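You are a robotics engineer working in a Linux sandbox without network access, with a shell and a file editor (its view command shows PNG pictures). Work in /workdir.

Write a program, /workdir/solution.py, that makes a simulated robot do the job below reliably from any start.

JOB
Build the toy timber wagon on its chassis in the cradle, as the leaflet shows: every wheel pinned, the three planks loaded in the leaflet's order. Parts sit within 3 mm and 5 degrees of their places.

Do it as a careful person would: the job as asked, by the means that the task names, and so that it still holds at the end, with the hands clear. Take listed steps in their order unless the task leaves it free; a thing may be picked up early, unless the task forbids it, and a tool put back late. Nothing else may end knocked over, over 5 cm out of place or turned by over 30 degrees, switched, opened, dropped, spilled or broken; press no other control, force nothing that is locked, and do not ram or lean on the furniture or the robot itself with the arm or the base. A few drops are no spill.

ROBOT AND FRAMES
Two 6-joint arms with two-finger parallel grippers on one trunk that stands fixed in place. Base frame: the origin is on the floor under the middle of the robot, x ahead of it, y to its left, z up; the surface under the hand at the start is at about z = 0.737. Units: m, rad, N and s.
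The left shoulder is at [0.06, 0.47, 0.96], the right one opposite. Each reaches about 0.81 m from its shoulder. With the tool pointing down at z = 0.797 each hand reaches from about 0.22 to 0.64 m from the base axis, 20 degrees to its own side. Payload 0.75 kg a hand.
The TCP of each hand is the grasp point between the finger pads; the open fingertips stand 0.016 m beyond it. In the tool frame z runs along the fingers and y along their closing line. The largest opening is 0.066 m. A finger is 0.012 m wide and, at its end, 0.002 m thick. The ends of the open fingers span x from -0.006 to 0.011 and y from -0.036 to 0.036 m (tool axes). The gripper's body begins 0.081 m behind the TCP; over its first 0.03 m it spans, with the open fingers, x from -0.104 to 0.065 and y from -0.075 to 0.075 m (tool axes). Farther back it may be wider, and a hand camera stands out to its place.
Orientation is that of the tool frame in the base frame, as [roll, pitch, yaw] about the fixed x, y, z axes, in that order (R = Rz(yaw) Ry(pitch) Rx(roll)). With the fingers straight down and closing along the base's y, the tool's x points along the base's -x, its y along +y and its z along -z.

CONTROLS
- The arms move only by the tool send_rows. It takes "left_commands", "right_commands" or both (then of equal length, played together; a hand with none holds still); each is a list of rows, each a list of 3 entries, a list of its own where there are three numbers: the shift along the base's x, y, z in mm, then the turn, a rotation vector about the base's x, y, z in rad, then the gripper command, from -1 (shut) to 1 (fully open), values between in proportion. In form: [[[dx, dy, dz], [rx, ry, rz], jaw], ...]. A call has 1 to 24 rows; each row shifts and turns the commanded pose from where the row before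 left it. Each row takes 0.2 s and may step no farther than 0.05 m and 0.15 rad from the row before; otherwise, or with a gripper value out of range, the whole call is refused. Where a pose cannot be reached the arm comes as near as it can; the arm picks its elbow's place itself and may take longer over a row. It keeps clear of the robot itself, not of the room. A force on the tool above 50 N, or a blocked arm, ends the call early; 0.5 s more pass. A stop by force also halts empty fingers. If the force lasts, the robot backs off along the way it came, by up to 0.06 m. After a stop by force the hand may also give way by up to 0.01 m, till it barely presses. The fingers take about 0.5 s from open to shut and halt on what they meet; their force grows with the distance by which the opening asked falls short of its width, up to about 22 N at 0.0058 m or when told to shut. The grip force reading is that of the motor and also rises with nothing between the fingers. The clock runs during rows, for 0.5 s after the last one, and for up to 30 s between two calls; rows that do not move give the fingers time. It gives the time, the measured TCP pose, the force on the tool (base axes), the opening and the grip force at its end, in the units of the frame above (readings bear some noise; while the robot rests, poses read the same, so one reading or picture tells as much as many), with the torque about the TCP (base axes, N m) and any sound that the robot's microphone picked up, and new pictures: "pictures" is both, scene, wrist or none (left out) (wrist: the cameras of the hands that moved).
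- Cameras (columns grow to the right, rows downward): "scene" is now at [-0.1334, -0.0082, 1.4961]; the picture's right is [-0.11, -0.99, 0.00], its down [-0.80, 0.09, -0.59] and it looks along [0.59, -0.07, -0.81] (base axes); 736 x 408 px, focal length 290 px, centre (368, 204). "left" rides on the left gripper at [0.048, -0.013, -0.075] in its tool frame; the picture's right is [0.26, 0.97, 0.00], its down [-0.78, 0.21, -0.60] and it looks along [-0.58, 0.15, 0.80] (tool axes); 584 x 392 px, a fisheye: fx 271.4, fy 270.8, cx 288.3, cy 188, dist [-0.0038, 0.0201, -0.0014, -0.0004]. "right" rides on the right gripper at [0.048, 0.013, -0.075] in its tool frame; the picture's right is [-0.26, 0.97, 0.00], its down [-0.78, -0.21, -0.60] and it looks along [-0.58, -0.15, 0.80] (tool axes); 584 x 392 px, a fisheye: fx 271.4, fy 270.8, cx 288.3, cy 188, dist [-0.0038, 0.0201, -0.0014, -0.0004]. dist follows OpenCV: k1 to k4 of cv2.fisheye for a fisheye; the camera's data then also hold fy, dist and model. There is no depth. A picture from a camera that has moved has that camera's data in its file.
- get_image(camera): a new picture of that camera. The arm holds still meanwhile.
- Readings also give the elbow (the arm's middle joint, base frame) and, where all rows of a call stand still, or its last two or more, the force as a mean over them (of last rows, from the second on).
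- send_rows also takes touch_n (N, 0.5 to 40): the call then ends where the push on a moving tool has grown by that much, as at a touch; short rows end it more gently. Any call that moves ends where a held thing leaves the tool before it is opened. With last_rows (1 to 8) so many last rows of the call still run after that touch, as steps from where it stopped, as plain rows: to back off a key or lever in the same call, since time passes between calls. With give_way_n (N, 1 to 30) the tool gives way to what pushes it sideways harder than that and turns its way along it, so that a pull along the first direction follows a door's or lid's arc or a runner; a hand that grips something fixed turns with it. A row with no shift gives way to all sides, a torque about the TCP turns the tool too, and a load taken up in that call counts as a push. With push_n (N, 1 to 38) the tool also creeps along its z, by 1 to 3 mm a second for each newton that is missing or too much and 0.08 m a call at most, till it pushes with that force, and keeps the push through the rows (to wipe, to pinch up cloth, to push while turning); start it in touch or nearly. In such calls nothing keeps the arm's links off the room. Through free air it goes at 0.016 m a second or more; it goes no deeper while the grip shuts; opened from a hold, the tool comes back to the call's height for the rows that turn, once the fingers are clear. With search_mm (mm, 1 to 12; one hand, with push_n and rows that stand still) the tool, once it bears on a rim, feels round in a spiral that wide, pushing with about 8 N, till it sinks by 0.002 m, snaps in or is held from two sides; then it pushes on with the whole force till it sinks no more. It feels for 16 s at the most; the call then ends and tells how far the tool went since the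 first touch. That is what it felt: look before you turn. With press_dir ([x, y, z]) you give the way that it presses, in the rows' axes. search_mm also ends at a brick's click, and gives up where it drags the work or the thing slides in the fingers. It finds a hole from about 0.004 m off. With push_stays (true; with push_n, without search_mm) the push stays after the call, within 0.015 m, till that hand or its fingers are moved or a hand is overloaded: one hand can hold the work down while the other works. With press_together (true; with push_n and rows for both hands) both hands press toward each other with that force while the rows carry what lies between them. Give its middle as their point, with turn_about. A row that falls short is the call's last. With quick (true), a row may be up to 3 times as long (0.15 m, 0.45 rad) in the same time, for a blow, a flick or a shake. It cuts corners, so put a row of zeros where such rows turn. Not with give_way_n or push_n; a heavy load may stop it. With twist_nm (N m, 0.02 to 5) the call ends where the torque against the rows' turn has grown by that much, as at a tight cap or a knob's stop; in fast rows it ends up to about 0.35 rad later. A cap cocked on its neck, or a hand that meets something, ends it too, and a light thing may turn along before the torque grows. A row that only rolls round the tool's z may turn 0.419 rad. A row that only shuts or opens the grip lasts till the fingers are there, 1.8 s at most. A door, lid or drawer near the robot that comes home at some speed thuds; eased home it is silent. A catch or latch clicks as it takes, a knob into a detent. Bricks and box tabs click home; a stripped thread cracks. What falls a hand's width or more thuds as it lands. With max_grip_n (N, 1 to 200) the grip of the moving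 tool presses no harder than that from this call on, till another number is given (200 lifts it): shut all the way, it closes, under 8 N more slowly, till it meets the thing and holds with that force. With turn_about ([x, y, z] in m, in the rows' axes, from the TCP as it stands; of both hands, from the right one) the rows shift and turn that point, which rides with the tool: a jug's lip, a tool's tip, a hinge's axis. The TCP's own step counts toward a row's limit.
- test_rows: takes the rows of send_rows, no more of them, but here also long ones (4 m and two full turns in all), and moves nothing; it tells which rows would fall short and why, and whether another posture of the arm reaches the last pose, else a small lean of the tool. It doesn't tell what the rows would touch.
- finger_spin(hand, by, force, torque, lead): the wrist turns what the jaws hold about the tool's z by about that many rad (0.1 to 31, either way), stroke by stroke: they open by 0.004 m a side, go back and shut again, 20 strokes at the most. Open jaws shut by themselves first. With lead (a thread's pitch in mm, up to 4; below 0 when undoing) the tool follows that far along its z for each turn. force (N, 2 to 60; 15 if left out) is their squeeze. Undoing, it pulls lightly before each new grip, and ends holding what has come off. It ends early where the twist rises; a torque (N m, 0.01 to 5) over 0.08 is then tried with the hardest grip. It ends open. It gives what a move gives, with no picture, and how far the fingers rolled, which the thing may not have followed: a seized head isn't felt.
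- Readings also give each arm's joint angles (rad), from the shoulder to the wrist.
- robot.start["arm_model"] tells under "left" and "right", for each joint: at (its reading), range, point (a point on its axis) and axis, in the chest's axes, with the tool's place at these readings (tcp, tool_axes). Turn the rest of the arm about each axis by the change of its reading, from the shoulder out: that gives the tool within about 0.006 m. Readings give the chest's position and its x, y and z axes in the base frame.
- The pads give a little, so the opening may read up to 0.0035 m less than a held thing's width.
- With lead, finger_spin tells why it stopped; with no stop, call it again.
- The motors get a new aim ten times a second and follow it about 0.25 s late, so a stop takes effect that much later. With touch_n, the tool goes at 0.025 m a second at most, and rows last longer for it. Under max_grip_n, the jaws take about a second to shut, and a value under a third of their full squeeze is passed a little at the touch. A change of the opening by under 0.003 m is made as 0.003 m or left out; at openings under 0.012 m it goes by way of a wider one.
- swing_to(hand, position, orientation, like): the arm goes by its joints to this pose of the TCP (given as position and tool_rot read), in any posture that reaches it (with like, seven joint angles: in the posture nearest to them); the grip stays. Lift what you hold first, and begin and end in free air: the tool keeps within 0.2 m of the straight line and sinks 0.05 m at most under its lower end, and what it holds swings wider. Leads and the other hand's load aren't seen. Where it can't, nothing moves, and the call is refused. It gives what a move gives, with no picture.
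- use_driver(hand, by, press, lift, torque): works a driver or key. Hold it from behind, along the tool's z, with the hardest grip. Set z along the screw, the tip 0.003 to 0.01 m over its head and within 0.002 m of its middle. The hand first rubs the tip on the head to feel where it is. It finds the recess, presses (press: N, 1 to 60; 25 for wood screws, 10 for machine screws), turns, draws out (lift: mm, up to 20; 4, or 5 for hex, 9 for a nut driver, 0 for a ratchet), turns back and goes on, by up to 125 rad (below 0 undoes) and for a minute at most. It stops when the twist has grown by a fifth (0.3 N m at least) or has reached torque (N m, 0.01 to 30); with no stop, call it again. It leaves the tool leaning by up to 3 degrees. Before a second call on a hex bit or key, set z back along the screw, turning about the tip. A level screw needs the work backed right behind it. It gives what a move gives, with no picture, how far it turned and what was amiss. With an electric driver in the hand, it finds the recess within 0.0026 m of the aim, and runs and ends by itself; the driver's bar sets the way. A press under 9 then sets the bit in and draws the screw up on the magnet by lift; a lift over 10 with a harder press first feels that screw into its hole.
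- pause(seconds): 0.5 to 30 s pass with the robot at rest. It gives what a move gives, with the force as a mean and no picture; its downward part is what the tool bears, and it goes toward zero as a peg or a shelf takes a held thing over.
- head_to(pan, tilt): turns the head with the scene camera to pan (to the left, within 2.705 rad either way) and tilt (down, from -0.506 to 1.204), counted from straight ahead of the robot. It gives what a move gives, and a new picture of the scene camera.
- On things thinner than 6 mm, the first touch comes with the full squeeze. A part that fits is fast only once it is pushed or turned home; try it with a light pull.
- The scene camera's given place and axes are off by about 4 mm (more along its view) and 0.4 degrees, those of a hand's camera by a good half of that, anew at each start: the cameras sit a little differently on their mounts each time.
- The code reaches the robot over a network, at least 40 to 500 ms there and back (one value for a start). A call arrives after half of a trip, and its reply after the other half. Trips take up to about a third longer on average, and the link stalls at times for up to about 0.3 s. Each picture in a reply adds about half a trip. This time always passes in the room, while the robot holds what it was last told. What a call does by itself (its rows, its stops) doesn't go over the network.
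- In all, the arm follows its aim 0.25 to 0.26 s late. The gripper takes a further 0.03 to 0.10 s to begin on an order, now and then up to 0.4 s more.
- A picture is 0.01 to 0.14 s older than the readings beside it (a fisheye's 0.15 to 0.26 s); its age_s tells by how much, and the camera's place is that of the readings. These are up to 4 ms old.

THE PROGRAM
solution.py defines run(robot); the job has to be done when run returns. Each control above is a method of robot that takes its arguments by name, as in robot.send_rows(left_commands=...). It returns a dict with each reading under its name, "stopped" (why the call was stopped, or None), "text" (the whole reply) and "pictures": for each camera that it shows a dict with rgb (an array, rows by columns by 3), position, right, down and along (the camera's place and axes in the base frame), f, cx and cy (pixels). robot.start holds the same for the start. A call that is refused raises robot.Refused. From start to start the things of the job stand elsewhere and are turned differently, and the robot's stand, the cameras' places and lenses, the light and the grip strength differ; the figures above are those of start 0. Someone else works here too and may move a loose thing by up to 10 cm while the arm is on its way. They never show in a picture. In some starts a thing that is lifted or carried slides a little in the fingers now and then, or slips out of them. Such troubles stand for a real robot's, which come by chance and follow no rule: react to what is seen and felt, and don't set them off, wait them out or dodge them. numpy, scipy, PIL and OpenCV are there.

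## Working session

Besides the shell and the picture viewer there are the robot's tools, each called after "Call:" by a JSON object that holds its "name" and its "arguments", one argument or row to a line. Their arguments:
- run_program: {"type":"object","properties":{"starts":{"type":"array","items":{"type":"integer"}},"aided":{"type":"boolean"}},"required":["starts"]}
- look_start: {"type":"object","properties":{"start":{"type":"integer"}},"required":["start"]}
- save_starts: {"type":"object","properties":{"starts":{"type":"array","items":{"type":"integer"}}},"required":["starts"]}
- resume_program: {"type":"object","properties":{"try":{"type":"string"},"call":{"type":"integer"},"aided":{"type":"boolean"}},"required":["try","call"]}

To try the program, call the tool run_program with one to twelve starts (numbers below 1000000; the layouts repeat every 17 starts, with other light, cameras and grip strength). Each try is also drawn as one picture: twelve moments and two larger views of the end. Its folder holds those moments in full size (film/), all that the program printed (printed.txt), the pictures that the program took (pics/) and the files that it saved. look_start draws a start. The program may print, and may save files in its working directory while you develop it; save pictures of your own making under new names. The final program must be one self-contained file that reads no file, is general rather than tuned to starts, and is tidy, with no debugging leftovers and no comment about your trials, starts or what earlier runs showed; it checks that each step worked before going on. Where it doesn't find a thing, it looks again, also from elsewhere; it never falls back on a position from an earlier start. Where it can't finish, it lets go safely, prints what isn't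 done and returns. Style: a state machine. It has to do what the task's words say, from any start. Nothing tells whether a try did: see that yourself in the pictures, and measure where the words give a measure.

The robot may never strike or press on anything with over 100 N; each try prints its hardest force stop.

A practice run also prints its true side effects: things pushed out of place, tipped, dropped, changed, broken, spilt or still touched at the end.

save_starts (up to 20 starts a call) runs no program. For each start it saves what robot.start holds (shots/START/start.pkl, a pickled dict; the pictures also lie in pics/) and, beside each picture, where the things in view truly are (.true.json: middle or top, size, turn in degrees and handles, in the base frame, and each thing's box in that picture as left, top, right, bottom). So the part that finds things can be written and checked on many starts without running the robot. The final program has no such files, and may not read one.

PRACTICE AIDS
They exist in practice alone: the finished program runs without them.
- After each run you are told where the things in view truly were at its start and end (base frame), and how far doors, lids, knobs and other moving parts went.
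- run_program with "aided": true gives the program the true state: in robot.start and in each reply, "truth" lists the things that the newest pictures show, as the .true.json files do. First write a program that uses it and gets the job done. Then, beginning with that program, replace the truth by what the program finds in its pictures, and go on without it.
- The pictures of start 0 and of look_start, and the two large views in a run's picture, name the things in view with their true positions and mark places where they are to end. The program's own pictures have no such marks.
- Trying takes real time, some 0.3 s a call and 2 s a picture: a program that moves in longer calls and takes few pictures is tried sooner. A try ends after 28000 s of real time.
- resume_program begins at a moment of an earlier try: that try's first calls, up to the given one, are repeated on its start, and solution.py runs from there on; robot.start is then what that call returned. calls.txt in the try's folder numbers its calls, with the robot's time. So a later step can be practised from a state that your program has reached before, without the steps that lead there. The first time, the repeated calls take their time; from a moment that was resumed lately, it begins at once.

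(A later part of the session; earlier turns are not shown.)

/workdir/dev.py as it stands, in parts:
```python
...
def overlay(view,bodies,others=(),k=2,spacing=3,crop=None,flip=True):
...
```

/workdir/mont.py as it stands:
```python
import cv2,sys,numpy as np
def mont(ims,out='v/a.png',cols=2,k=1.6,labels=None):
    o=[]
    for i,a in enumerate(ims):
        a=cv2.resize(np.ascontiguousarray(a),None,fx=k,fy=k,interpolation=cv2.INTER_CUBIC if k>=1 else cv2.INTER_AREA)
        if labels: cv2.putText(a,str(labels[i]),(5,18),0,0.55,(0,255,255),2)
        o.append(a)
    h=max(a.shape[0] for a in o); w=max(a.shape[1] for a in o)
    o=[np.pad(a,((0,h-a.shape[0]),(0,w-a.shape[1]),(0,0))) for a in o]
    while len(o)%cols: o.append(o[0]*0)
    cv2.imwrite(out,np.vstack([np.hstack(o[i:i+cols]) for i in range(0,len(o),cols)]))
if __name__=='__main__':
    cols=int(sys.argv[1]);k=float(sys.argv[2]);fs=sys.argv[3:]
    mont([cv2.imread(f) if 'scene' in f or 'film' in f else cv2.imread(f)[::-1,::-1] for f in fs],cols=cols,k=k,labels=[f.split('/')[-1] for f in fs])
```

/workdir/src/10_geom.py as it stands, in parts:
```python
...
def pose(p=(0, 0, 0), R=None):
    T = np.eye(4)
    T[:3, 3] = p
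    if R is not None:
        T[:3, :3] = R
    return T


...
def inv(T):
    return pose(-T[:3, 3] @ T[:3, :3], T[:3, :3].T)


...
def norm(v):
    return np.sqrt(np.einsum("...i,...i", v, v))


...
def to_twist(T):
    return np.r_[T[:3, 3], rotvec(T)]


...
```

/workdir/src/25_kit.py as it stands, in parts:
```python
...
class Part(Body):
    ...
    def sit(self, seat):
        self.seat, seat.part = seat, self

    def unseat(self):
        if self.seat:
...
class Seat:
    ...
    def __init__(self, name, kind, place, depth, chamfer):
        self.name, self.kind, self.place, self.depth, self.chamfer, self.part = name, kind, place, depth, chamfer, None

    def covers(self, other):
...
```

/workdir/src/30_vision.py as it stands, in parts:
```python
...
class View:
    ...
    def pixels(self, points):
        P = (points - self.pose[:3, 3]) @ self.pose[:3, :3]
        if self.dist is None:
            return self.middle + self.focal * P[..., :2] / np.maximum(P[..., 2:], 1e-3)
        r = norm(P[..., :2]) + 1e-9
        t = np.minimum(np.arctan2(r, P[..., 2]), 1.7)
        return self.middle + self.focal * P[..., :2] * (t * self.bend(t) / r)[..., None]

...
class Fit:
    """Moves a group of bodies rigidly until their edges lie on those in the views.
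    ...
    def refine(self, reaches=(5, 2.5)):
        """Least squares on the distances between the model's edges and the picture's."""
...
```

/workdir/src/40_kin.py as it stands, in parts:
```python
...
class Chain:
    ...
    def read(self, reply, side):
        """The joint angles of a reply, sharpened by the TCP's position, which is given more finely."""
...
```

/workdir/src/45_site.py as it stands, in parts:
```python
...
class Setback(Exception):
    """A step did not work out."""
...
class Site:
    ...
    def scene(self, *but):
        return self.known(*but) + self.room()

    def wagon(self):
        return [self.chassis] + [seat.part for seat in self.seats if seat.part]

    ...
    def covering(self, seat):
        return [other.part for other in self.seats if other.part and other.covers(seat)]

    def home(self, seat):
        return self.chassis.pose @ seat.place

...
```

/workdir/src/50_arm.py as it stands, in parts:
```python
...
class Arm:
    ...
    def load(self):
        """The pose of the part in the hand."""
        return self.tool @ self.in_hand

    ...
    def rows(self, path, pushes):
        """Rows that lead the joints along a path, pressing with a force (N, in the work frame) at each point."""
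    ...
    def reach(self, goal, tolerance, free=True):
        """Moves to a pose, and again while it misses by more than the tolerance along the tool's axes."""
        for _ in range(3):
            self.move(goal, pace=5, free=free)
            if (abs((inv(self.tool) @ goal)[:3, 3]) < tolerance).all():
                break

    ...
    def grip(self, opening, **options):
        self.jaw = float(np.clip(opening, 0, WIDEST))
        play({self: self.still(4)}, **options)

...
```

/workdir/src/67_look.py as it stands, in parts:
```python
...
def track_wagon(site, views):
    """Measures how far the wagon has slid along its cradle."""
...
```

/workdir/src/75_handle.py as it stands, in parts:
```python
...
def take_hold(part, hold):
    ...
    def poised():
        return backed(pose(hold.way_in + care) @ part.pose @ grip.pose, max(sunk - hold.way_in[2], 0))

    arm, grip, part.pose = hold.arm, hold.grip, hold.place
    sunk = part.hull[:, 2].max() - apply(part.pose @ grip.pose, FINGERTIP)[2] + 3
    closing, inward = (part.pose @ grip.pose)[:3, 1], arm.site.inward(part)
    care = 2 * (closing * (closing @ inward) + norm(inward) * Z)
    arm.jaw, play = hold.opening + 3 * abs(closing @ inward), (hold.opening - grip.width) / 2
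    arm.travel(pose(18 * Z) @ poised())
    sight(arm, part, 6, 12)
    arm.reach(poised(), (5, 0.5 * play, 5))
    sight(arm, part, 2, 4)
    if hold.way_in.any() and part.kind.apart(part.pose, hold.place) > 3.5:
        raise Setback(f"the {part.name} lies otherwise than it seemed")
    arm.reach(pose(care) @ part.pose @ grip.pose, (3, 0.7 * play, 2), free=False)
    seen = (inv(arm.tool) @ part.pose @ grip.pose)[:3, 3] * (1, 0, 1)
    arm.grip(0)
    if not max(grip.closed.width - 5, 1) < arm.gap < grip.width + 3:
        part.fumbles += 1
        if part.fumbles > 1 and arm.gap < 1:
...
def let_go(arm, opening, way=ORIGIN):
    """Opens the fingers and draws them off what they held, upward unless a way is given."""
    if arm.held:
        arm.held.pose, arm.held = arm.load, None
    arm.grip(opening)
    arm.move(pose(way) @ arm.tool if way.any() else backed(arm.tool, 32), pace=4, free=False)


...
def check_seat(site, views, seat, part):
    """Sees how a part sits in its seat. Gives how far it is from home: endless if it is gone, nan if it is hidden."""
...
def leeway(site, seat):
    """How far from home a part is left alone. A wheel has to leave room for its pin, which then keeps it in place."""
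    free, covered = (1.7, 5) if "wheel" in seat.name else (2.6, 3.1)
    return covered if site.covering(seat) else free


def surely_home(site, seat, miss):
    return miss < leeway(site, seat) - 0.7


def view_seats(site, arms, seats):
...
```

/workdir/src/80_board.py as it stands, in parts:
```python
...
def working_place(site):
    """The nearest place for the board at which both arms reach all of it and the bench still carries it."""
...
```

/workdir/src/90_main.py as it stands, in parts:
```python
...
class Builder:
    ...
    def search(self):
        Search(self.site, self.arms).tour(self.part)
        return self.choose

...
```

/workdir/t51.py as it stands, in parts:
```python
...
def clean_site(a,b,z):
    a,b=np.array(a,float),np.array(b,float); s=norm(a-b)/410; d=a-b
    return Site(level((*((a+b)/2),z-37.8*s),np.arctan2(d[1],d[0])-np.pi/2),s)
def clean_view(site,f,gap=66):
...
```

```bash
cd /workdir && cat dev.py | head -60; cat src/67_look.py | sed -n 1,60p; cat runs/036_start201/pics/753_left.json | tr -d ' \n' | cut -c1-600
```

```text
import glob, pickle, json, time, sys
def load(g,upto='99'):
    for f in sorted(glob.glob(__import__('os').environ.get('SRC','/workdir/src')+'/*.py')):
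        if f.split('/')[-1][:2]<=upto: exec(compile(open(f).read(),f,'exec'),g)
load(globals())
from mont import mont
np.set_printoptions(precision=2,suppress=True,linewidth=200)
def overlay(view,bodies,others=(),k=2,spacing=3,crop=None,flip=True):
    im=cv2.resize(view.rgb[...,::-1].astype(np.uint8),None,fx=k,fy=k,interpolation=cv2.INTER_CUBIC)
    if bodies:
      e=Edges(view,bodies,others,spacing)
      if len(e.points):
        uv=view.pixels(e.points); off,w=e.match(uv,2.5)
        for p,o,ww in zip(uv,off,w):
            c=(0,255,0) if ww>0.1 and abs(o)<1.2 else (255,0,255)
            cv2.circle(im,tuple(int(round(x*16)) for x in (p+0.5)*k-0.5),14,c,-1,cv2.LINE_AA,4)
    if crop is not None:
        (u,v),r=crop; u=int(np.clip(u,r,view.rgb.shape[1]-r)); v=int(np.clip(v,r,view.rgb.shape[0]-r))
        im=im[int((v-r)*k):int((v+r)*k),int((u-r)*k):int((u+r)*k)]
    return im[::-1,::-1] if view.dist is not None and flip else im


# ---------------------------------------------------------------- looking with the hands

def look(arm, *but):
    """Takes a picture with the hand's camera and learns from it where the hand is."""
    view = arm.picture()
    guess = view.pose
    for spreads in (((2.5, 0.7),), ((6, 2), (2.5, 0.7)), ((15, 2), (4, 1))):
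        if locate(arm.site, view, arm.tool, spreads, *but).found > 0.55:
            break
        view.pose = guess
    arm.seen_at(view.pose @ inv(arm.mount))
    return view


def look_at(arms, target, distance, lean=0):
    """A view of a point from the hand that gets there best, as a list that is empty if neither does."""
    cost, goal, arm = min([(*viewpoint(arm, target, distance, lean=lean), arm) for arm in arms], key=first)
    if cost == np.inf:
        return []
    arm.jaw = WIDEST
    arm.travel(goal)
    return [look(arm)]


def track_wagon(site, views):
    """Measures how far the wagon has slid along its cradle."""
    wagon, spread = site.wagon(), (4, 0.01, 0.01, 0.01, 0.01, 0.01)
    own, rest = (Fit(views, group, site.scene(*group), pose(), spread).search(100).refine((3, 2))
                 for group in (wagon, site.known(*wagon)))
    if min(own.count, rest.count) > 50 and min(own.found, rest.found) > 0.55:
        for body in wagon:
            body.pose = pose((own.twist - rest.twist)[0] * X) @ body.pose


def confirm(site, views, part, shift, twist, enough=0.5):
    """Corrects the pose of a part by some views. Tells whether enough of its edges showed in them."""
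    tilt = 1 if min(abs(abs(part.pose[2, 2]) - (0, 1))) < 0.004 else 5
    spread = (shift, shift, 0.3 + 0.3 * tilt, tilt, tilt, twist)
    place, fit = settle(site, views, part.kind, part.pose, spread, part)
    if fit.found > enough:
        part.pose = place
    return fit.found > enough


def check_stands(site, views):
    """Tells the planks apart by their colour, and sees how the parts sit in the jig's stands."""
    def tint(part):
        points = apply(part.pose, part.kind.hull * (0.8, 0.5, 1))
        seen = [sample(view.tint, view.pixels(points))[view.shows(view.pixels(points))
                & (cast(view.pose[:3, 3], unit(points - view.pose[:3, 3]), view.hand)[3] < 0)] for view in views]
        return np.median(np.vstack(seen), 0)

    planks = [part for part in site.parts if "plank" in part.name]
    seen, paints = np.array([tint(part) for part in planks]), TINTS[[PAINT[part.kind.paint] for part in planks]]
    order = max(itertools.permutations(range(len(planks))), key=lambda order: (seen[list(order)] * paints).sum())
    for part, berth in zip(planks, order):
        part.pose = part.kind.berths[berth]
    for part in site.loose():
{"position":[0.366,0.0047,0.9172],"right":[-0.0939,0.9889,-0.1151],"down":[0.3503,0.1411,0.9259],"along":[0.9319,0.0466,-0.3597],"f":271.4,"cx":288.3,"cy":188.0,"fy":270.8,"dist":[-0.0038,0.0201,-0.0014,-0.0004],"model":"fisheye","age_s":0.219}
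```

```bash
cd /workdir && for r in 200 201 202 203 204 205 206 207 208 209; do mkdir -p data/logs/036_start$r; cp -rn runs/036_start$r/* data/logs/036_start$r/; done; python - <<'EOF'
import json,glob,numpy as np
for s,ns in ((201,(716,720,724,726,732,736,740,745,749,753,756)),(208,(613,615,619,623,626,628,632,636,640))):
    T=json.load(open(f'shots/{s}/pics/000_scene.true.json'))
    T=T if isinstance(T,list) else T.get('things',T)
    print([ (t['name'],t.get('centre'),t.get('size')) for t in T if 'large' in t['name'] or 'reddish' in t['name']])
    for f in sorted(glob.glob(f'runs/036_start{s}/pics/*_left.json')):
        n=int(f.split('/')[-1][:3])
        if ns[0]-12<=n<=ns[-1]:
            p=json.load(open(f)); print(n,np.round(np.array(p['position'])*1000,1),p['along'])
EOF
cat src/80_board.py | sed -n 1,30p
```

```text
[('large wheel', [0.492, 0.156, 0.782], [0.074, 0.074, 0.027]), ('large wheel', [0.469, -0.244, 0.782], [0.074, 0.074, 0.027])]
707 [ 415.5  153.7 1014.6] [0.4111, -0.5874, -0.6971]
714 [ 326.4   62.1 1006.7] [0.8017, -0.2398, -0.5474]
724 [ 3.664e+02 -6.000e-01  9.428e+02] [0.9357, 0.0631, -0.3471]
726 [367.4   1.6 923.8] [0.9349, 0.054, -0.3509]
732 [366.1   3.7 916.9] [0.9342, 0.055, -0.3527]
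736 [367.    4.3 917.7] [0.9342, 0.0443, -0.3537]
740 [366.2   5.  916.8] [0.9313, 0.0497, -0.3608]
745 [366.7   4.3 916.8] [0.9337, 0.0424, -0.3556]
749 [367.1   5.4 917.2] [0.9346, 0.0497, -0.3523]
753 [366.    4.7 917.2] [0.9319, 0.0466, -0.3597]
756 [366.6   4.5 947.5] [0.9324, 0.0529, -0.3576]
[('large wheel', [0.502, 0.104, 0.781], [0.074, 0.074, 0.028]), ('large wheel', [0.406, -0.29, 0.781], [0.074, 0.074, 0.028])]
602 [463.4  17.6 976.7] [-0.129, -0.1006, -0.9865]
613 [609.  327.  840.9] [-0.1015, -0.9129, -0.3953]
615 [610.1 325.8 825.6] [-0.1013, -0.912, -0.3977]
619 [610.6 325.5 832.4] [-0.1154, -0.9105, -0.3971]
623 [382.3  17.  966.4] [0.8977, -0.0946, -0.4303]
626 [383.8  15.4 927.8] [0.8984, -0.0901, -0.43]
628 [383.   16.1 914.8] [0.898, -0.0894, -0.4308]
632 [382.5  16.9 914.6] [0.8975, -0.0845, -0.4331]
636 [383.2  16.  916.3] [0.8976, -0.0862, -0.4323]
640 [382.5  15.1 949.3] [0.8935, -0.0974, -0.4383]


# ---------------------------------------------------------------- sliding the jig board
# The arms cannot work on the far end of the chassis unless the board lies close in front of the robot.

def working_place(site):
    """The nearest place for the board at which both arms reach all of it and the bench still carries it."""
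    x, y = site.frame[:2, 3]
    farthest = max(apply(site.frame, berth[:3, 3])[0] for part in site.parts for berth in part.kind.berths)
    nearer = max(x - np.clip(x - 110, 435, 470), farthest - 605, 0)
    shift = np.array([-nearer, np.clip(y, 15, 35) - y, 0]) @ site.frame[:3, :3]
    return site.frame @ pose(np.clip(shift, (-150, -160, 0), (0, 160, 0)))


def way_to(site, goal):
    """How far the board's ends are from where they would be at some place."""
    ends = np.outer(BOARD_Y, Y)
    return norm(apply(goal, ends) - apply(site.frame, ends)).max()


def best_handle(arm, motion):
    """The best hold on one of the fixtures on the arm's side of the board, for a motion of the board."""
    site, holds = arm.site, []
    handles = [(x, 205 * arm.sign, 3, 30) for x in (-126, -100, -74, -30)]
    handles += [(x, PIN_RACK, 11, 26) for x in RACK_X if arm.sign < 0]
    relief = Relief(site.scene())
    for (*tip, width), slant, play in itertools.product(handles, range(-15, 46, 15), (14, 9)):
        grip = Grip(np.array(tip) * site.scale, slanted(slant), Y, width * site.scale, 0)
        cost = (arm.strain(np.array([grip.pose, motion @ grip.pose])).sum() + (slant / 60) ** 2 + 3 / play
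                + crowding(relief, arm, grip.pose[None], grip.width + play)[0] + abs(abs(tip[1]) - 205) / 200)
```

```bash
cd /workdir && cat > t61.py <<'EOF'
from t51 import *
def built(a,b,z):
    site=clean_site(a,b,z); site.frame=working_place(site)
    for seat in site.seats:
        p=[p for p in site.parts if p.kind is seat.kind and not p.seat][0]; p.pose=site.home(seat); p.sit(seat)
    return site
def wagon_view(site,f):
    v=clean_view(site,f)
    for _ in range(2):
        track_wagon(site,[v]); w=site.wagon()[:-1]
        fit=Fit([v],w,site.scene(*w),v.pose@pose(100*Z),(2,1.5,1.5,.3,.3,.3),3).search(200).refine((3,2)); v.pose=inv(fit.motion)@v.pose
    return v
if __name__=='__main__':
  ims=[]
  for s,a,b,z,ns in ((201,(492,156),(469,-244),782,('761_right','763_right','767_left')),(208,(502,104),(406,-290),781,('645_right','650_left','655_right'))):
    site=built(a,b,z); print(s,site.scale)
    for n in ns:
        v=wagon_view(site,f'data/logs/036_start{s}/pics/{n}'); print(n,'%.2f'%v.found,site.chassis.pose[0,3])
        for seat in site.seats[-3:]:
            seat.part.pose=site.home(seat); m=check_seat(site,[v],seat,seat.part); print('   ',seat.name,'%.1f'%m,to_twist(inv(site.home(seat))@seat.part.pose)*(1,1,1,57,57,57))
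        ims.append(overlay(v,site.wagon()[-3:],site.scene(*site.wagon()[-3:]),k=2.5,crop=(v.pixels(site.seats[-1].part.pose[:3,3]),125)))
  mont(ims,cols=3,k=1)
EOF
python t61.py
```

```text
201 0.977221230090789
761_right 0.85 0.37570257926324324
    dark plank 0.9 [-0.63  0.46  0.14  0.31 -0.06  0.2 ]
    pale plank 0.8 [-0.82  0.02  0.23 -0.22 -0.08  0.07]
    reddish plank 2.1 [-2.1   0.25 -0.06  0.06 -0.   -0.01]
763_right 0.89 0.38546789137070614
    dark plank 0.8 [-0.64  0.34  0.52  0.47 -0.2  -0.07]
    pale plank 0.6 [-0.31 -0.08  0.56 -0.19 -0.07  0.15]
    reddish plank 2.4 [-2.36  0.32  0.14  0.2  -0.2  -0.03]
767_left 0.87 0.12845867417137113
    dark plank 0.7 [-0.1   0.64  0.51  0.22 -0.1   0.04]
    pale plank 0.2 [-0.03 -0.05  0.25 -0.14 -0.14  0.04]
    reddish plank 1.6 [-1.59  0.07 -0.07  0.15 -0.31  0.07]
208 0.9890897996475372
645_right 0.90 0.40334000838912354
    dark plank 0.2 [ 0.18  0.03  0.13 -0.25  0.07 -0.02]
    pale plank 0.8 [ 0.78  0.1  -0.78  0.03  0.1  -0.07]
    reddish plank 0.6 [-0.54  0.08 -0.86  0.28  0.08 -0.14]
650_left 0.86 -0.10052761926772685
    dark plank 0.2 [ 0.11 -0.11  0.12  0.02 -0.   -0.04]
    pale plank 0.8 [ 0.71  0.28 -0.19  0.12  0.    0.03]
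    reddish plank 1.6 [-1.49 -0.42 -0.2   0.22  0.14 -0.32]
655_right 0.89 -0.030023757183928912
    dark plank 0.4 [-0.01 -0.11  0.4  -0.21  0.01 -0.1 ]
    pale plank 0.4 [-0.01  0.27  0.03  0.17 -0.05  0.09]
    reddish plank 1.1 [-1.11 -0.12 -0.86  0.2   0.14 -0.13]
```

View /workdir/v/a.png

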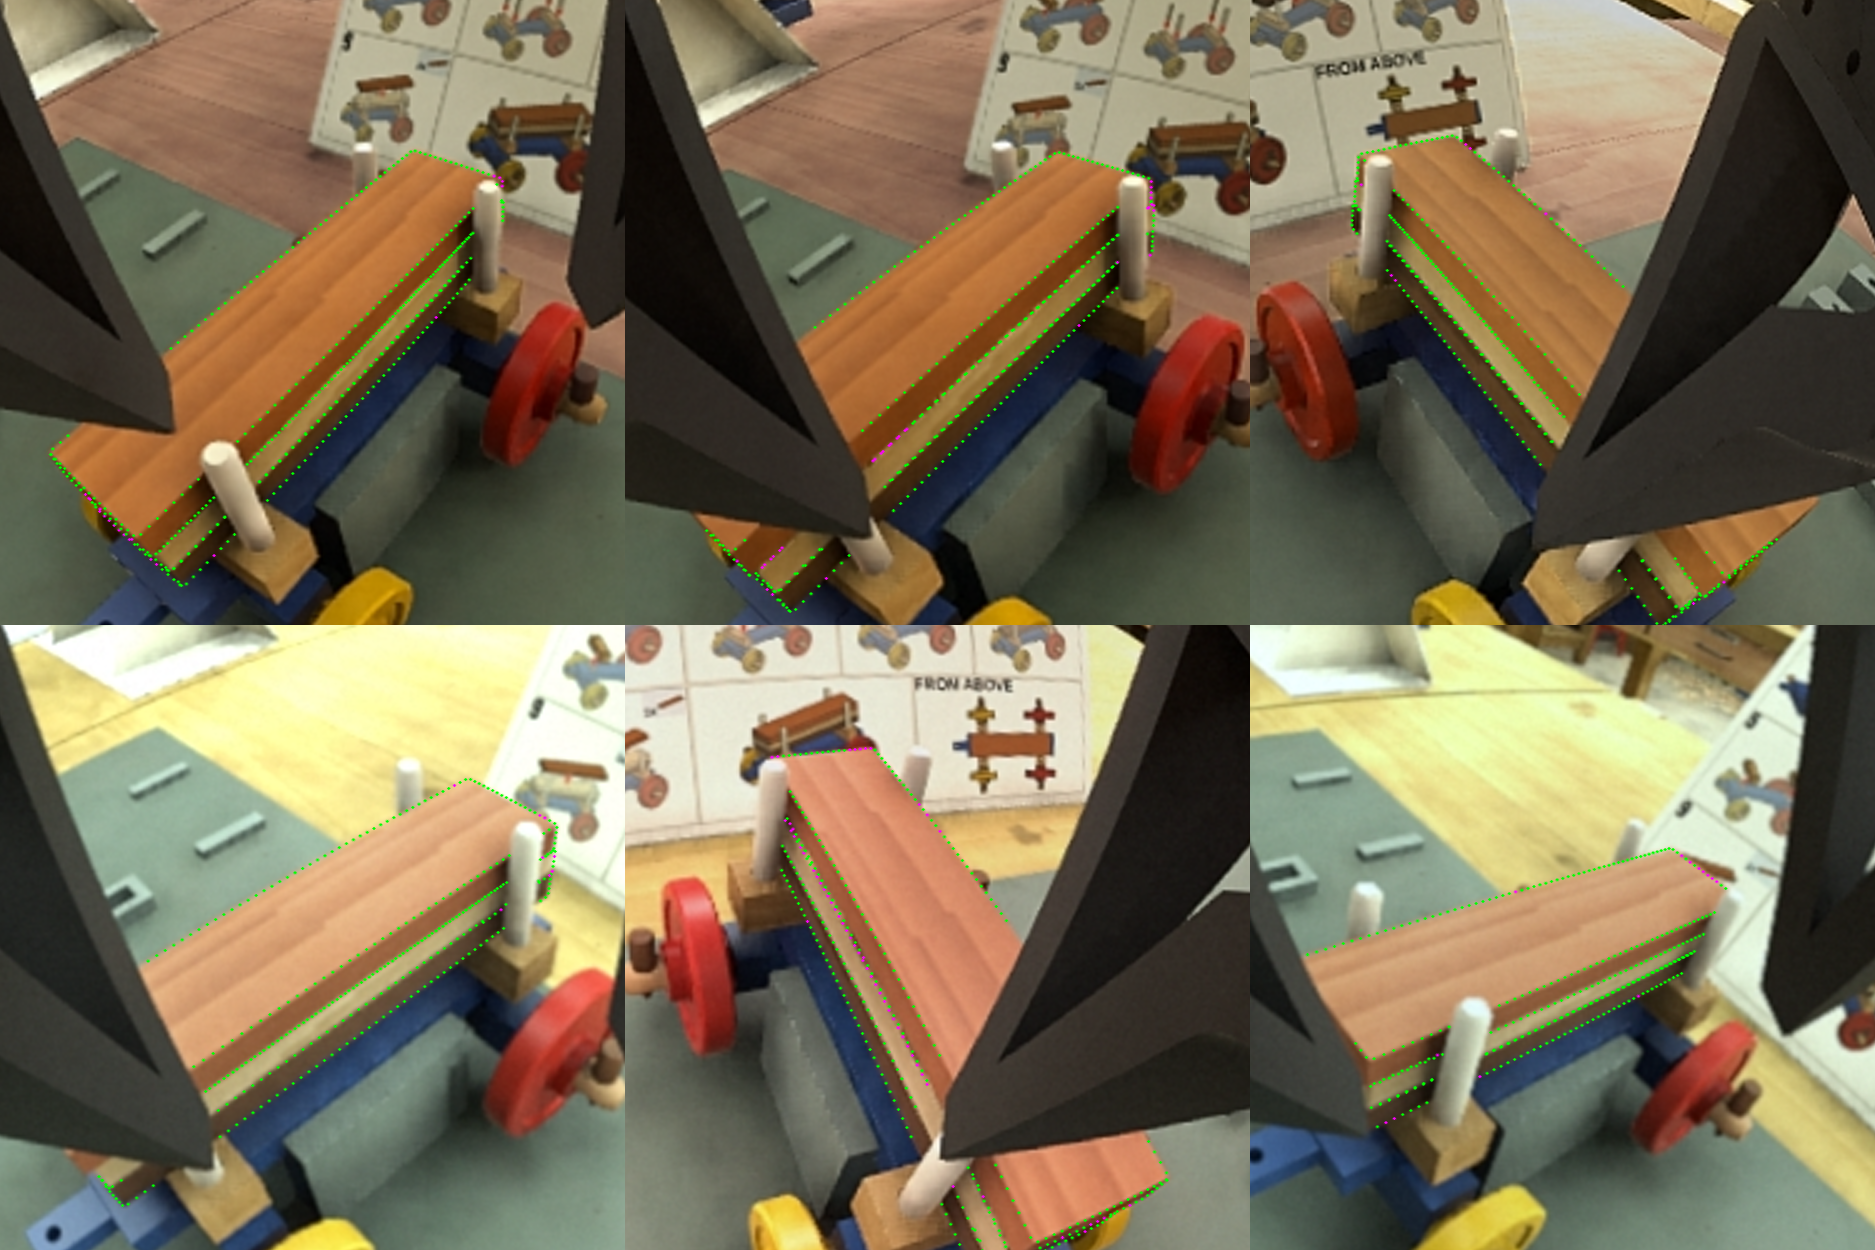

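```bash
cd /workdir && cat > t62.py <<'EOF'
import re,glob,numpy as np
np.set_printoptions(precision=1,suppress=True,linewidth=200)
def vec(s): return np.array([float(x) for x in re.findall(r'-?\d+\.\d*',s)])
N=0; rows=[]
for d in sorted(glob.glob('data/logs/0*')):
    if int(d.split('/')[-1][:3])<17: continue
    try: T=open(d+'/dev.txt').read()
    except OSError: continue
    for b in re.split(r'\n(?=\d+ == )',T):
        if '== pick' not in b.split('\n')[0]: continue
        S=[l for l in b.split('\n') if '   sight' in l]
        if len(S)<2: continue
        N+=1; L=b.split('\n'); i=L.index(S[1])
        mv=[l for l in L[:i] if ' mv ' in l][-1]; miss=vec(mv[mv.index('miss'):mv.index('trim')]); F=vec(mv[mv.index('F'):])
        after=[vec(l[l.index('F'):]) for l in L[i:] if ' mv ' in l]; Fm=max([np.linalg.norm(f) for f in after] or [0])
        risk=re.search(r'risk ([\d.]+)',b); sb=re.search(r'SETBACK (.*)',b)
        rows.append((d[-12:],L[0].split()[0],L[1].split()[1],float(risk[1]) if risk else -1,miss,F[2],Fm,sb and sb[1][:50]))
print(N)
for r in rows:
    if r[4][2]>3 or r[6]>22: print(*r[:3],'risk %.1f'%r[3],r[4],r[5],'Fmax %.0f'%r[6],r[7])
K=[r for r in rows if r[3]>0]; print('risky',len(K),'failed',sum(bool(r[7]) for r in K))
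EOF
python t62.py; grep -n "def crowding" -A22 src/70_plan.py
```

```text
1022
/017_start30 292 linchpin risk 2.0 [ 3.4  8.  11.4] 14.4 Fmax 32 the fingers did not close on the linchpin
/018_start53 823 stake risk 0.0 [ 0.  -0.3  6. ] -0.5 Fmax 3 the fingers did not close on the stake
/018_start53 856 stake risk 0.0 [-0.5 -0.1  6.3] 1.9 Fmax 2 the fingers did not close on the stake
/018_start57 488 linchpin risk 0.0 [-0.5  0.  -0.8] 1.2 Fmax 24 None
027_start120 347 linchpin risk 0.0 [0.9 0.4 0.4] 1.4 Fmax 22 None
035_start187 65 linchpin risk 0.0 [ 2.2 -0.1  3.2] 0.9 Fmax 5 None
risky 44 failed 3
20:def crowding(relief, arm, tools, opening):
21-    """The cost of how near the open hand comes to other things. The fingertips may touch the ground."""
22-    points = hand_skin(arm.sign, round(opening))
23-    behind = FINGERTIP[2] - points[:, 2]
24-    room = relief.clearance(apply(tools, points) + np.outer(np.maximum(3.5 - behind / 8, 0), Z))
25-    return 3 * ramp((room / (1.5 + 0.045 * behind)).min(1), 2.2, 0.3)
26-
27-
28-def blindness(arm, tools, gap, marks):
29-    """The cost of how little the hand's camera sees of some marks, past the fingers."""
30-    eye, points = arm.mount[:3, 3], (marks - tools[:, None, :3, 3]) @ tools[:, :3, :3]
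31-    rays = unit(points - eye)
32-    hidden = cast(eye, rays.reshape(-1, 3), [Body("hand", finger_solids(gap) + palm_solids(gap), pose())])[3] >= 0
33-    shown = (abs(rays @ arm.mount[:3, :3] - Z) < (0.8, 0.6, 0.45)).all(-1) & ~hidden.reshape(rays.shape[:2])
34-    return 2.5 * np.exp(-12 * (shown * 120 / np.maximum(norm(points - eye), 80)).mean(1))
35-
36-
37-def best_hold(arm, kind, grip, place, relief, demands):
38-    """The best of the part's turns for holding it at a place. The demands give further costs of the tool's poses."""
39-    places, best = place @ kind.turns, Hold()
40-    places = places[(places @ grip.pose)[:, 2, 2] < -0.2]
41-    tools = places @ grip.pose
42-    cost = arm.strain(tools) + 4 * tools[:, 2, 1] ** 2 + 0.6 * tools[:, 2, 0] ** 2 + grip.risk
```

```bash
cd /workdir && python - <<'EOF'
import json,glob,numpy as np
for n in (456,460,471,475,512,515,520):
    p=json.load(open(f'runs/036_start200/pics/{n}_right.json')); print(n,np.round(np.array(p['position'])*1000,1),p['along'])
P=sorted(set(int(f.split('/')[-1][:3]) for f in glob.glob('runs/036_start200/pics/*.png')))[1:]
C=[l.split() for l in open('runs/036_start200/calls.txt')]; G=[c for c in C if c[3]=='get_image']; print(len(P),len(G))
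M=dict(zip(P,G)); a,b=int(M[456][0]),int(M[475][0])+8
print({n:M[n][0] for n in (456,460,471,475,512,515,520)}); print(' '.join(f'{c[0]}:{c[1]}:{c[3][0]}' for c in C[a-1:b]))
EOF
P=runs/036_start200/pics; python mont.py 3 1.05 $P/456_right.png $P/460_right.png $P/471_right.png $P/475_right.png $P/512_right.png $P/515_right.png
```

```text
456 [ 498.8 -252.8  891.8] [-0.1724, -0.1438, -0.9745]
460 [ 500.7 -246.3  884.8] [-0.1644, -0.1201, -0.979]
471 [ 483.  -243.2  891. ] [-0.0417, -0.2565, -0.9656]
475 [ 470.4 -243.1  884.2] [-0.039, -0.2411, -0.9697]
512 [ 471.6 -226.1  888.7] [-0.0698, -0.4233, -0.9034]
515 [ 473.  -224.4  870.8] [-0.0598, -0.4288, -0.9014]
520 [ 474.9 -223.8  884.2] [-0.0826, -0.4264, -0.9008]
244 244
{456: '409', 460: '413', 471: '423', 475: '427', 512: '463', 515: '466', 520: '470'}
409:861.2:g 410:863.0:s 411:864.6:s 412:866.1:s 413:866.2:g 414:868.4:s 415:870.4:s 416:872.4:s 417:874.4:s 418:876.8:s 419:879.2:s 420:885.9:s 421:886.7:s 422:887.9:s 423:887.9:g 424:890.1:s 425:891.5:s 426:892.9:s 427:893.0:g 428:895.0:s 429:896.7:s 430:898.5:s 431:899.4:s 432:901.0:s 433:903.4:s 434:908.7:s 435:909.5:s
```

View /workdir/v/a.png

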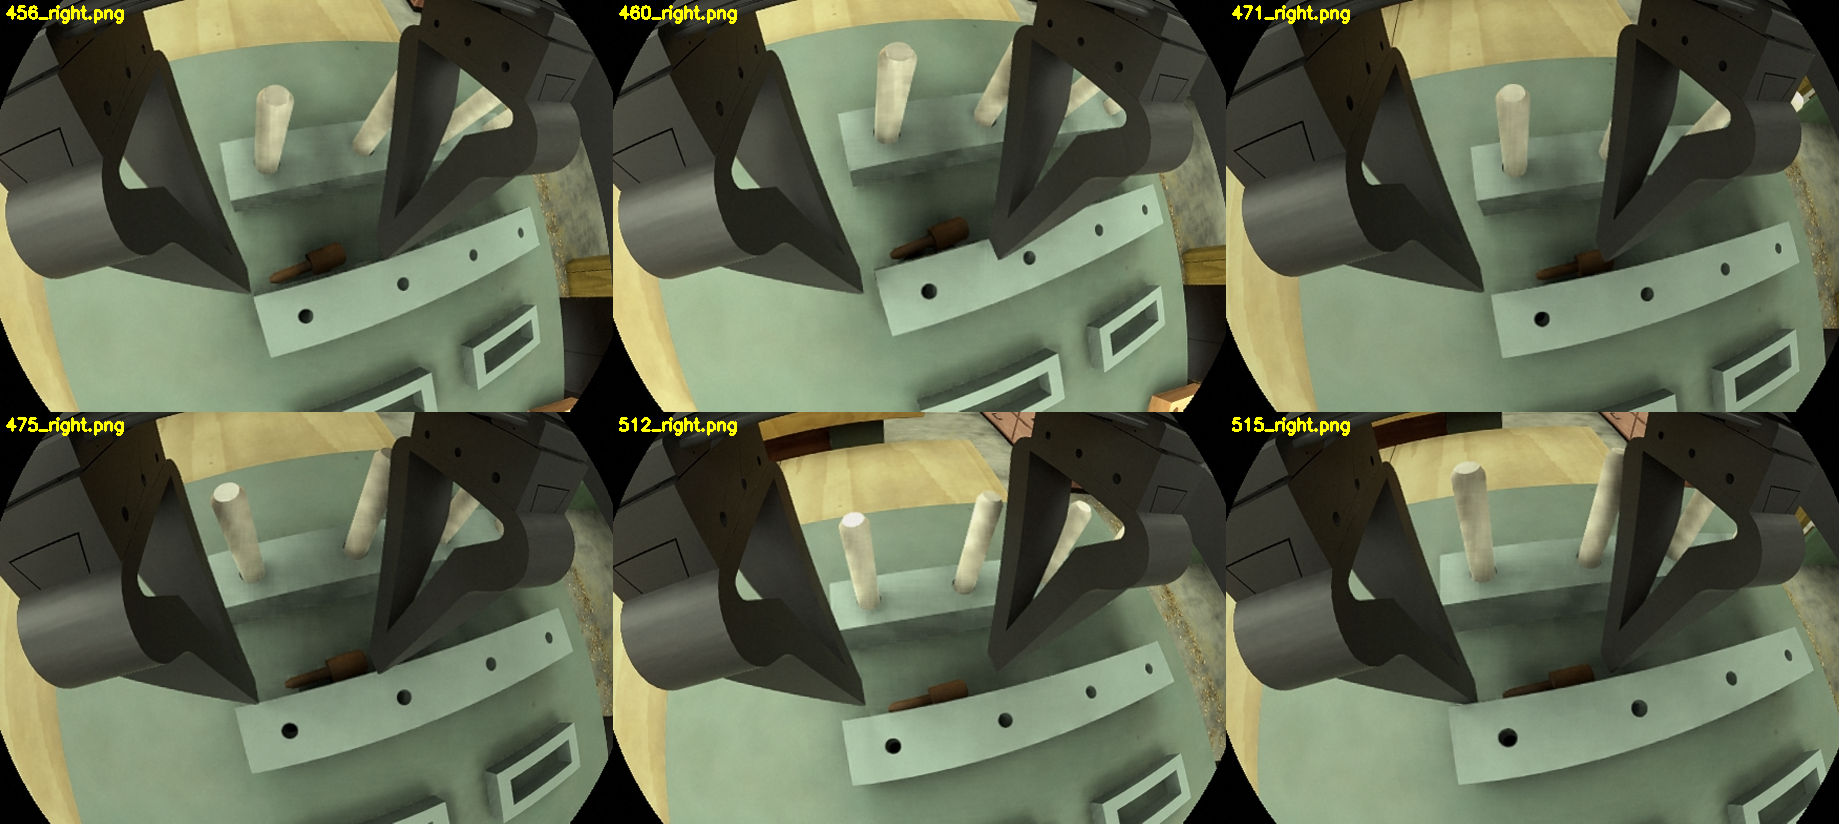

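```bash
cd /workdir && mkdir -p old/src036 && cp src/*.py old/src036/ && python - <<'EOF'
def sub(f,a,b):
    s=open(f).read(); assert s.count(a)==1,(f,a,s.count(a)); open(f,'w').write(s.replace(a,b))
sub('src/75_handle.py','''    arm.reach(poised(), (5, 0.5 * play, 5))
''','''    if grip.risk:
        arm.reach(pose(16 * Z) @ poised(), (0.8, 0.5 * play, 3))
    arm.reach(poised(), (5, 0.5 * play, 5))
    if (arm.tool - poised())[2, 3] > 6:
        let_go(arm, arm.jaw)
        raise Setback(f"the fingers are held up over the {part.name}")
''')
sub('src/75_handle.py','''    """How far from home a part is left alone. A wheel has to leave room for its pin, which then keeps it in place."""
    free, covered = (1.7, 5) if "wheel" in seat.name else (2.6, 3.1)
    return covered if site.covering(seat) else free
''','''    """How far from home a part is left alone.

    A wheel has to leave room for its pin, which then keeps it in place. A plank is centred by eye alone, so it is
    allowed less until it has been laid a few times.
    """
    free, covered = (1.7, 5) if "wheel" in seat.name else (2.6, 3.1)
    doubt = 0.5 * ("plank" in seat.name and seat.fillings < 3)
    return (covered if site.covering(seat) else free) - doubt
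''')
sub('src/25_kit.py','''        self.seat, seat.part = seat, self
''','''        self.seat, seat.part = seat, self
        seat.fillings += 1
''')
sub('src/25_kit.py','''        self.name, self.kind, self.place, self.depth, self.chamfer, self.part = name, kind, place, depth, chamfer, None
''','''        self.name, self.kind, self.place, self.depth, self.chamfer = name, kind, place, depth, chamfer
        self.part, self.fillings = None, 0
''')
EOF
nproc; free -g | head -2; for a in "13 1" "14 2 0.1 0.1" "4 3 0.15 0.1"; do (timeout 560 python fake.py $a > /tmp/f_${a// /_}.txt 2>&1 &) ; done; sleep 420; tail -n 6 /tmp/f_13_1.txt /tmp/f_14_2*.txt /tmp/f_4_3*.txt | cut -c1-200
```

```text
2
               total        used        free      shared  buff/cache   available
Mem:               3           0           3           0           0           3
==> /tmp/f_13_1.txt <==
FAKE fell linchpin [-130.  -46.    5.] [-0.71  0.71  0.  ]
FAKE fell linchpin [ 24. 122.   5.] [0. 1. 0.]
FAKE fell linchpin [-90. 130.   5.] [-0.69  0.73  0.  ]
The wagon is built.
['13', '1'] FAKE seated 17 board 4.0 263s

==> /tmp/f_14_2_0.1_0.1.txt <==
  loose stake (array([ -40., -376.,    5.]), array([-0.38, -0.93,  0.  ]))
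  loose linchpin (array([  66., -371.,    5.]), array([0.87, 0.49, 0.  ]))
  loose linchpin (array([   2., -247.,    5.]), array([-0.27, -0.96,  0.  ]))
  loose linchpin (array([  18., -377.,    5.]), array([-0.11, -0.99,  0.  ]))
  loose linchpin (array([ -70., -156.,    5.]), array([-0.38,  0.93,  0.  ]))
['14', '2', '0.1', '0.1'] FAKE seated 1 board 7.0 143s

==> /tmp/f_4_3_0.15_0.1.txt <==
  loose stake (array([  75., -289.,    5.]), array([ 0.94, -0.33, -0.  ]))
  loose linchpin (array([-125., -327.,   -6.]), array([-0.56,  0.83,  0.  ]))
  loose linchpin (array([ 31., -61.,   5.]), array([0.29, 0.96, 0.  ]))
  loose linchpin (array([-147., -385.,    5.]), array([ 0.71, -0.71,  0.  ]))
  loose linchpin (array([ 108., -271.,    5.]), array([-0.99,  0.13,  0.  ]))
['4', '3', '0.15', '0.1'] FAKE seated 0 board 7.0 244s
```

```bash
cd /workdir; diff -r src old/src036 | head -50; grep -n -i "pdrop\|pmove" fake.py | cut -c1-220; for f in /tmp/f_14_2*.txt /tmp/f_4_3*.txt; do echo $f; grep -h "Setback" $f | cut -c1-70 | sed -E 's/[0-9]+/N/g' | sort | uniq -c | sort -rn | head -5; done
```

```text
diff -r src/25_kit.py old/src036/25_kit.py
153d152
<         seat.fillings += 1
168,169c167
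<         self.name, self.kind, self.place, self.depth, self.chamfer = name, kind, place, depth, chamfer
<         self.part, self.fillings = None, 0
---
>         self.name, self.kind, self.place, self.depth, self.chamfer, self.part = name, kind, place, depth, chamfer, None
diff -r src/75_handle.py old/src036/75_handle.py
82,83d81
<     if grip.risk:
<         arm.reach(pose(16 * Z) @ poised(), (0.8, 0.5 * play, 3))
85,87d82
<     if (arm.tool - poised())[2, 3] > 6:
<         let_go(arm, arm.jaw)
<         raise Setback(f"the fingers are held up over the {part.name}")
157,161c152
<     """How far from home a part is left alone.
< 
<     A wheel has to leave room for its pin, which then keeps it in place. A plank is centred by eye alone, so it is
<     allowed less until it has been laid a few times.
<     """
---
>     """How far from home a part is left alone. A wheel has to leave room for its pin, which then keeps it in place."""
163,164c154
<     doubt = 0.5 * ("plank" in seat.name and seat.fillings < 3)
<     return (covered if site.covering(seat) else free) - doubt
---
>     return covered if site.covering(seat) else free
1:# fake.py layout seed [pdrop] [pmove] : runs solution.py on a crude offline stand-in (logic test only); output in /tmp/fake/L_S
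17:    def __init__(s,layout,seed,pdrop=0,pmove=0):
18:        s.rng=np.random.default_rng(int(seed)); s.pdrop,s.pmove=pdrop,pmove; s.S=pickle.load(open('/workdir/shots/0/start.pkl','rb')); t=truth_of(int(layout))
71:            if H and H[0] is not s.w.jig and n>5 and s.rng.random()<s.pdrop:
73:        if s.rng.random()<s.pmove:
/tmp/f_14_2_0.1_0.1.txt
      1 Setback: the small wheel is not where it was
      1 Setback: the small wheel has slipped out
/tmp/f_4_3_0.15_0.1.txt
      2 Setback: the small wheel has slipped out
      2 Setback: dropped
      1 Setback: the front right wheel is not home
```

```bash
cd /workdir && cat src/*.py > solution.py && awk 'length>120' solution.py | wc -l; for a in "14 2 0.02 0.003" "4 3 0.03 0.003"; do timeout 560 python fake.py $a > /tmp/g_${a%% *}.txt 2>&1 & done; wait; grep -hv "^FAKE fell" /tmp/g_14.txt /tmp/g_4.txt | cut -c1-120
```

```text
0
Setback: the stake is not where it was
Setback: dropped
Setback: the rear right stake is not home
The wagon is built.
['14', '2', '0.02', '0.003'] FAKE seated 17 board 7.0 293s
Setback: dropped
Setback: dropped
Setback: the rear right wheel is not home
Setback: dropped
Setback: the rear right linchpin is not home
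Setback: dropped
Setback: the linchpin has slipped out
Setback: dropped
Setback: dropped
The wagon is built.
['4', '3', '0.03', '0.003'] FAKE seated 17 board 6.0 308s
```

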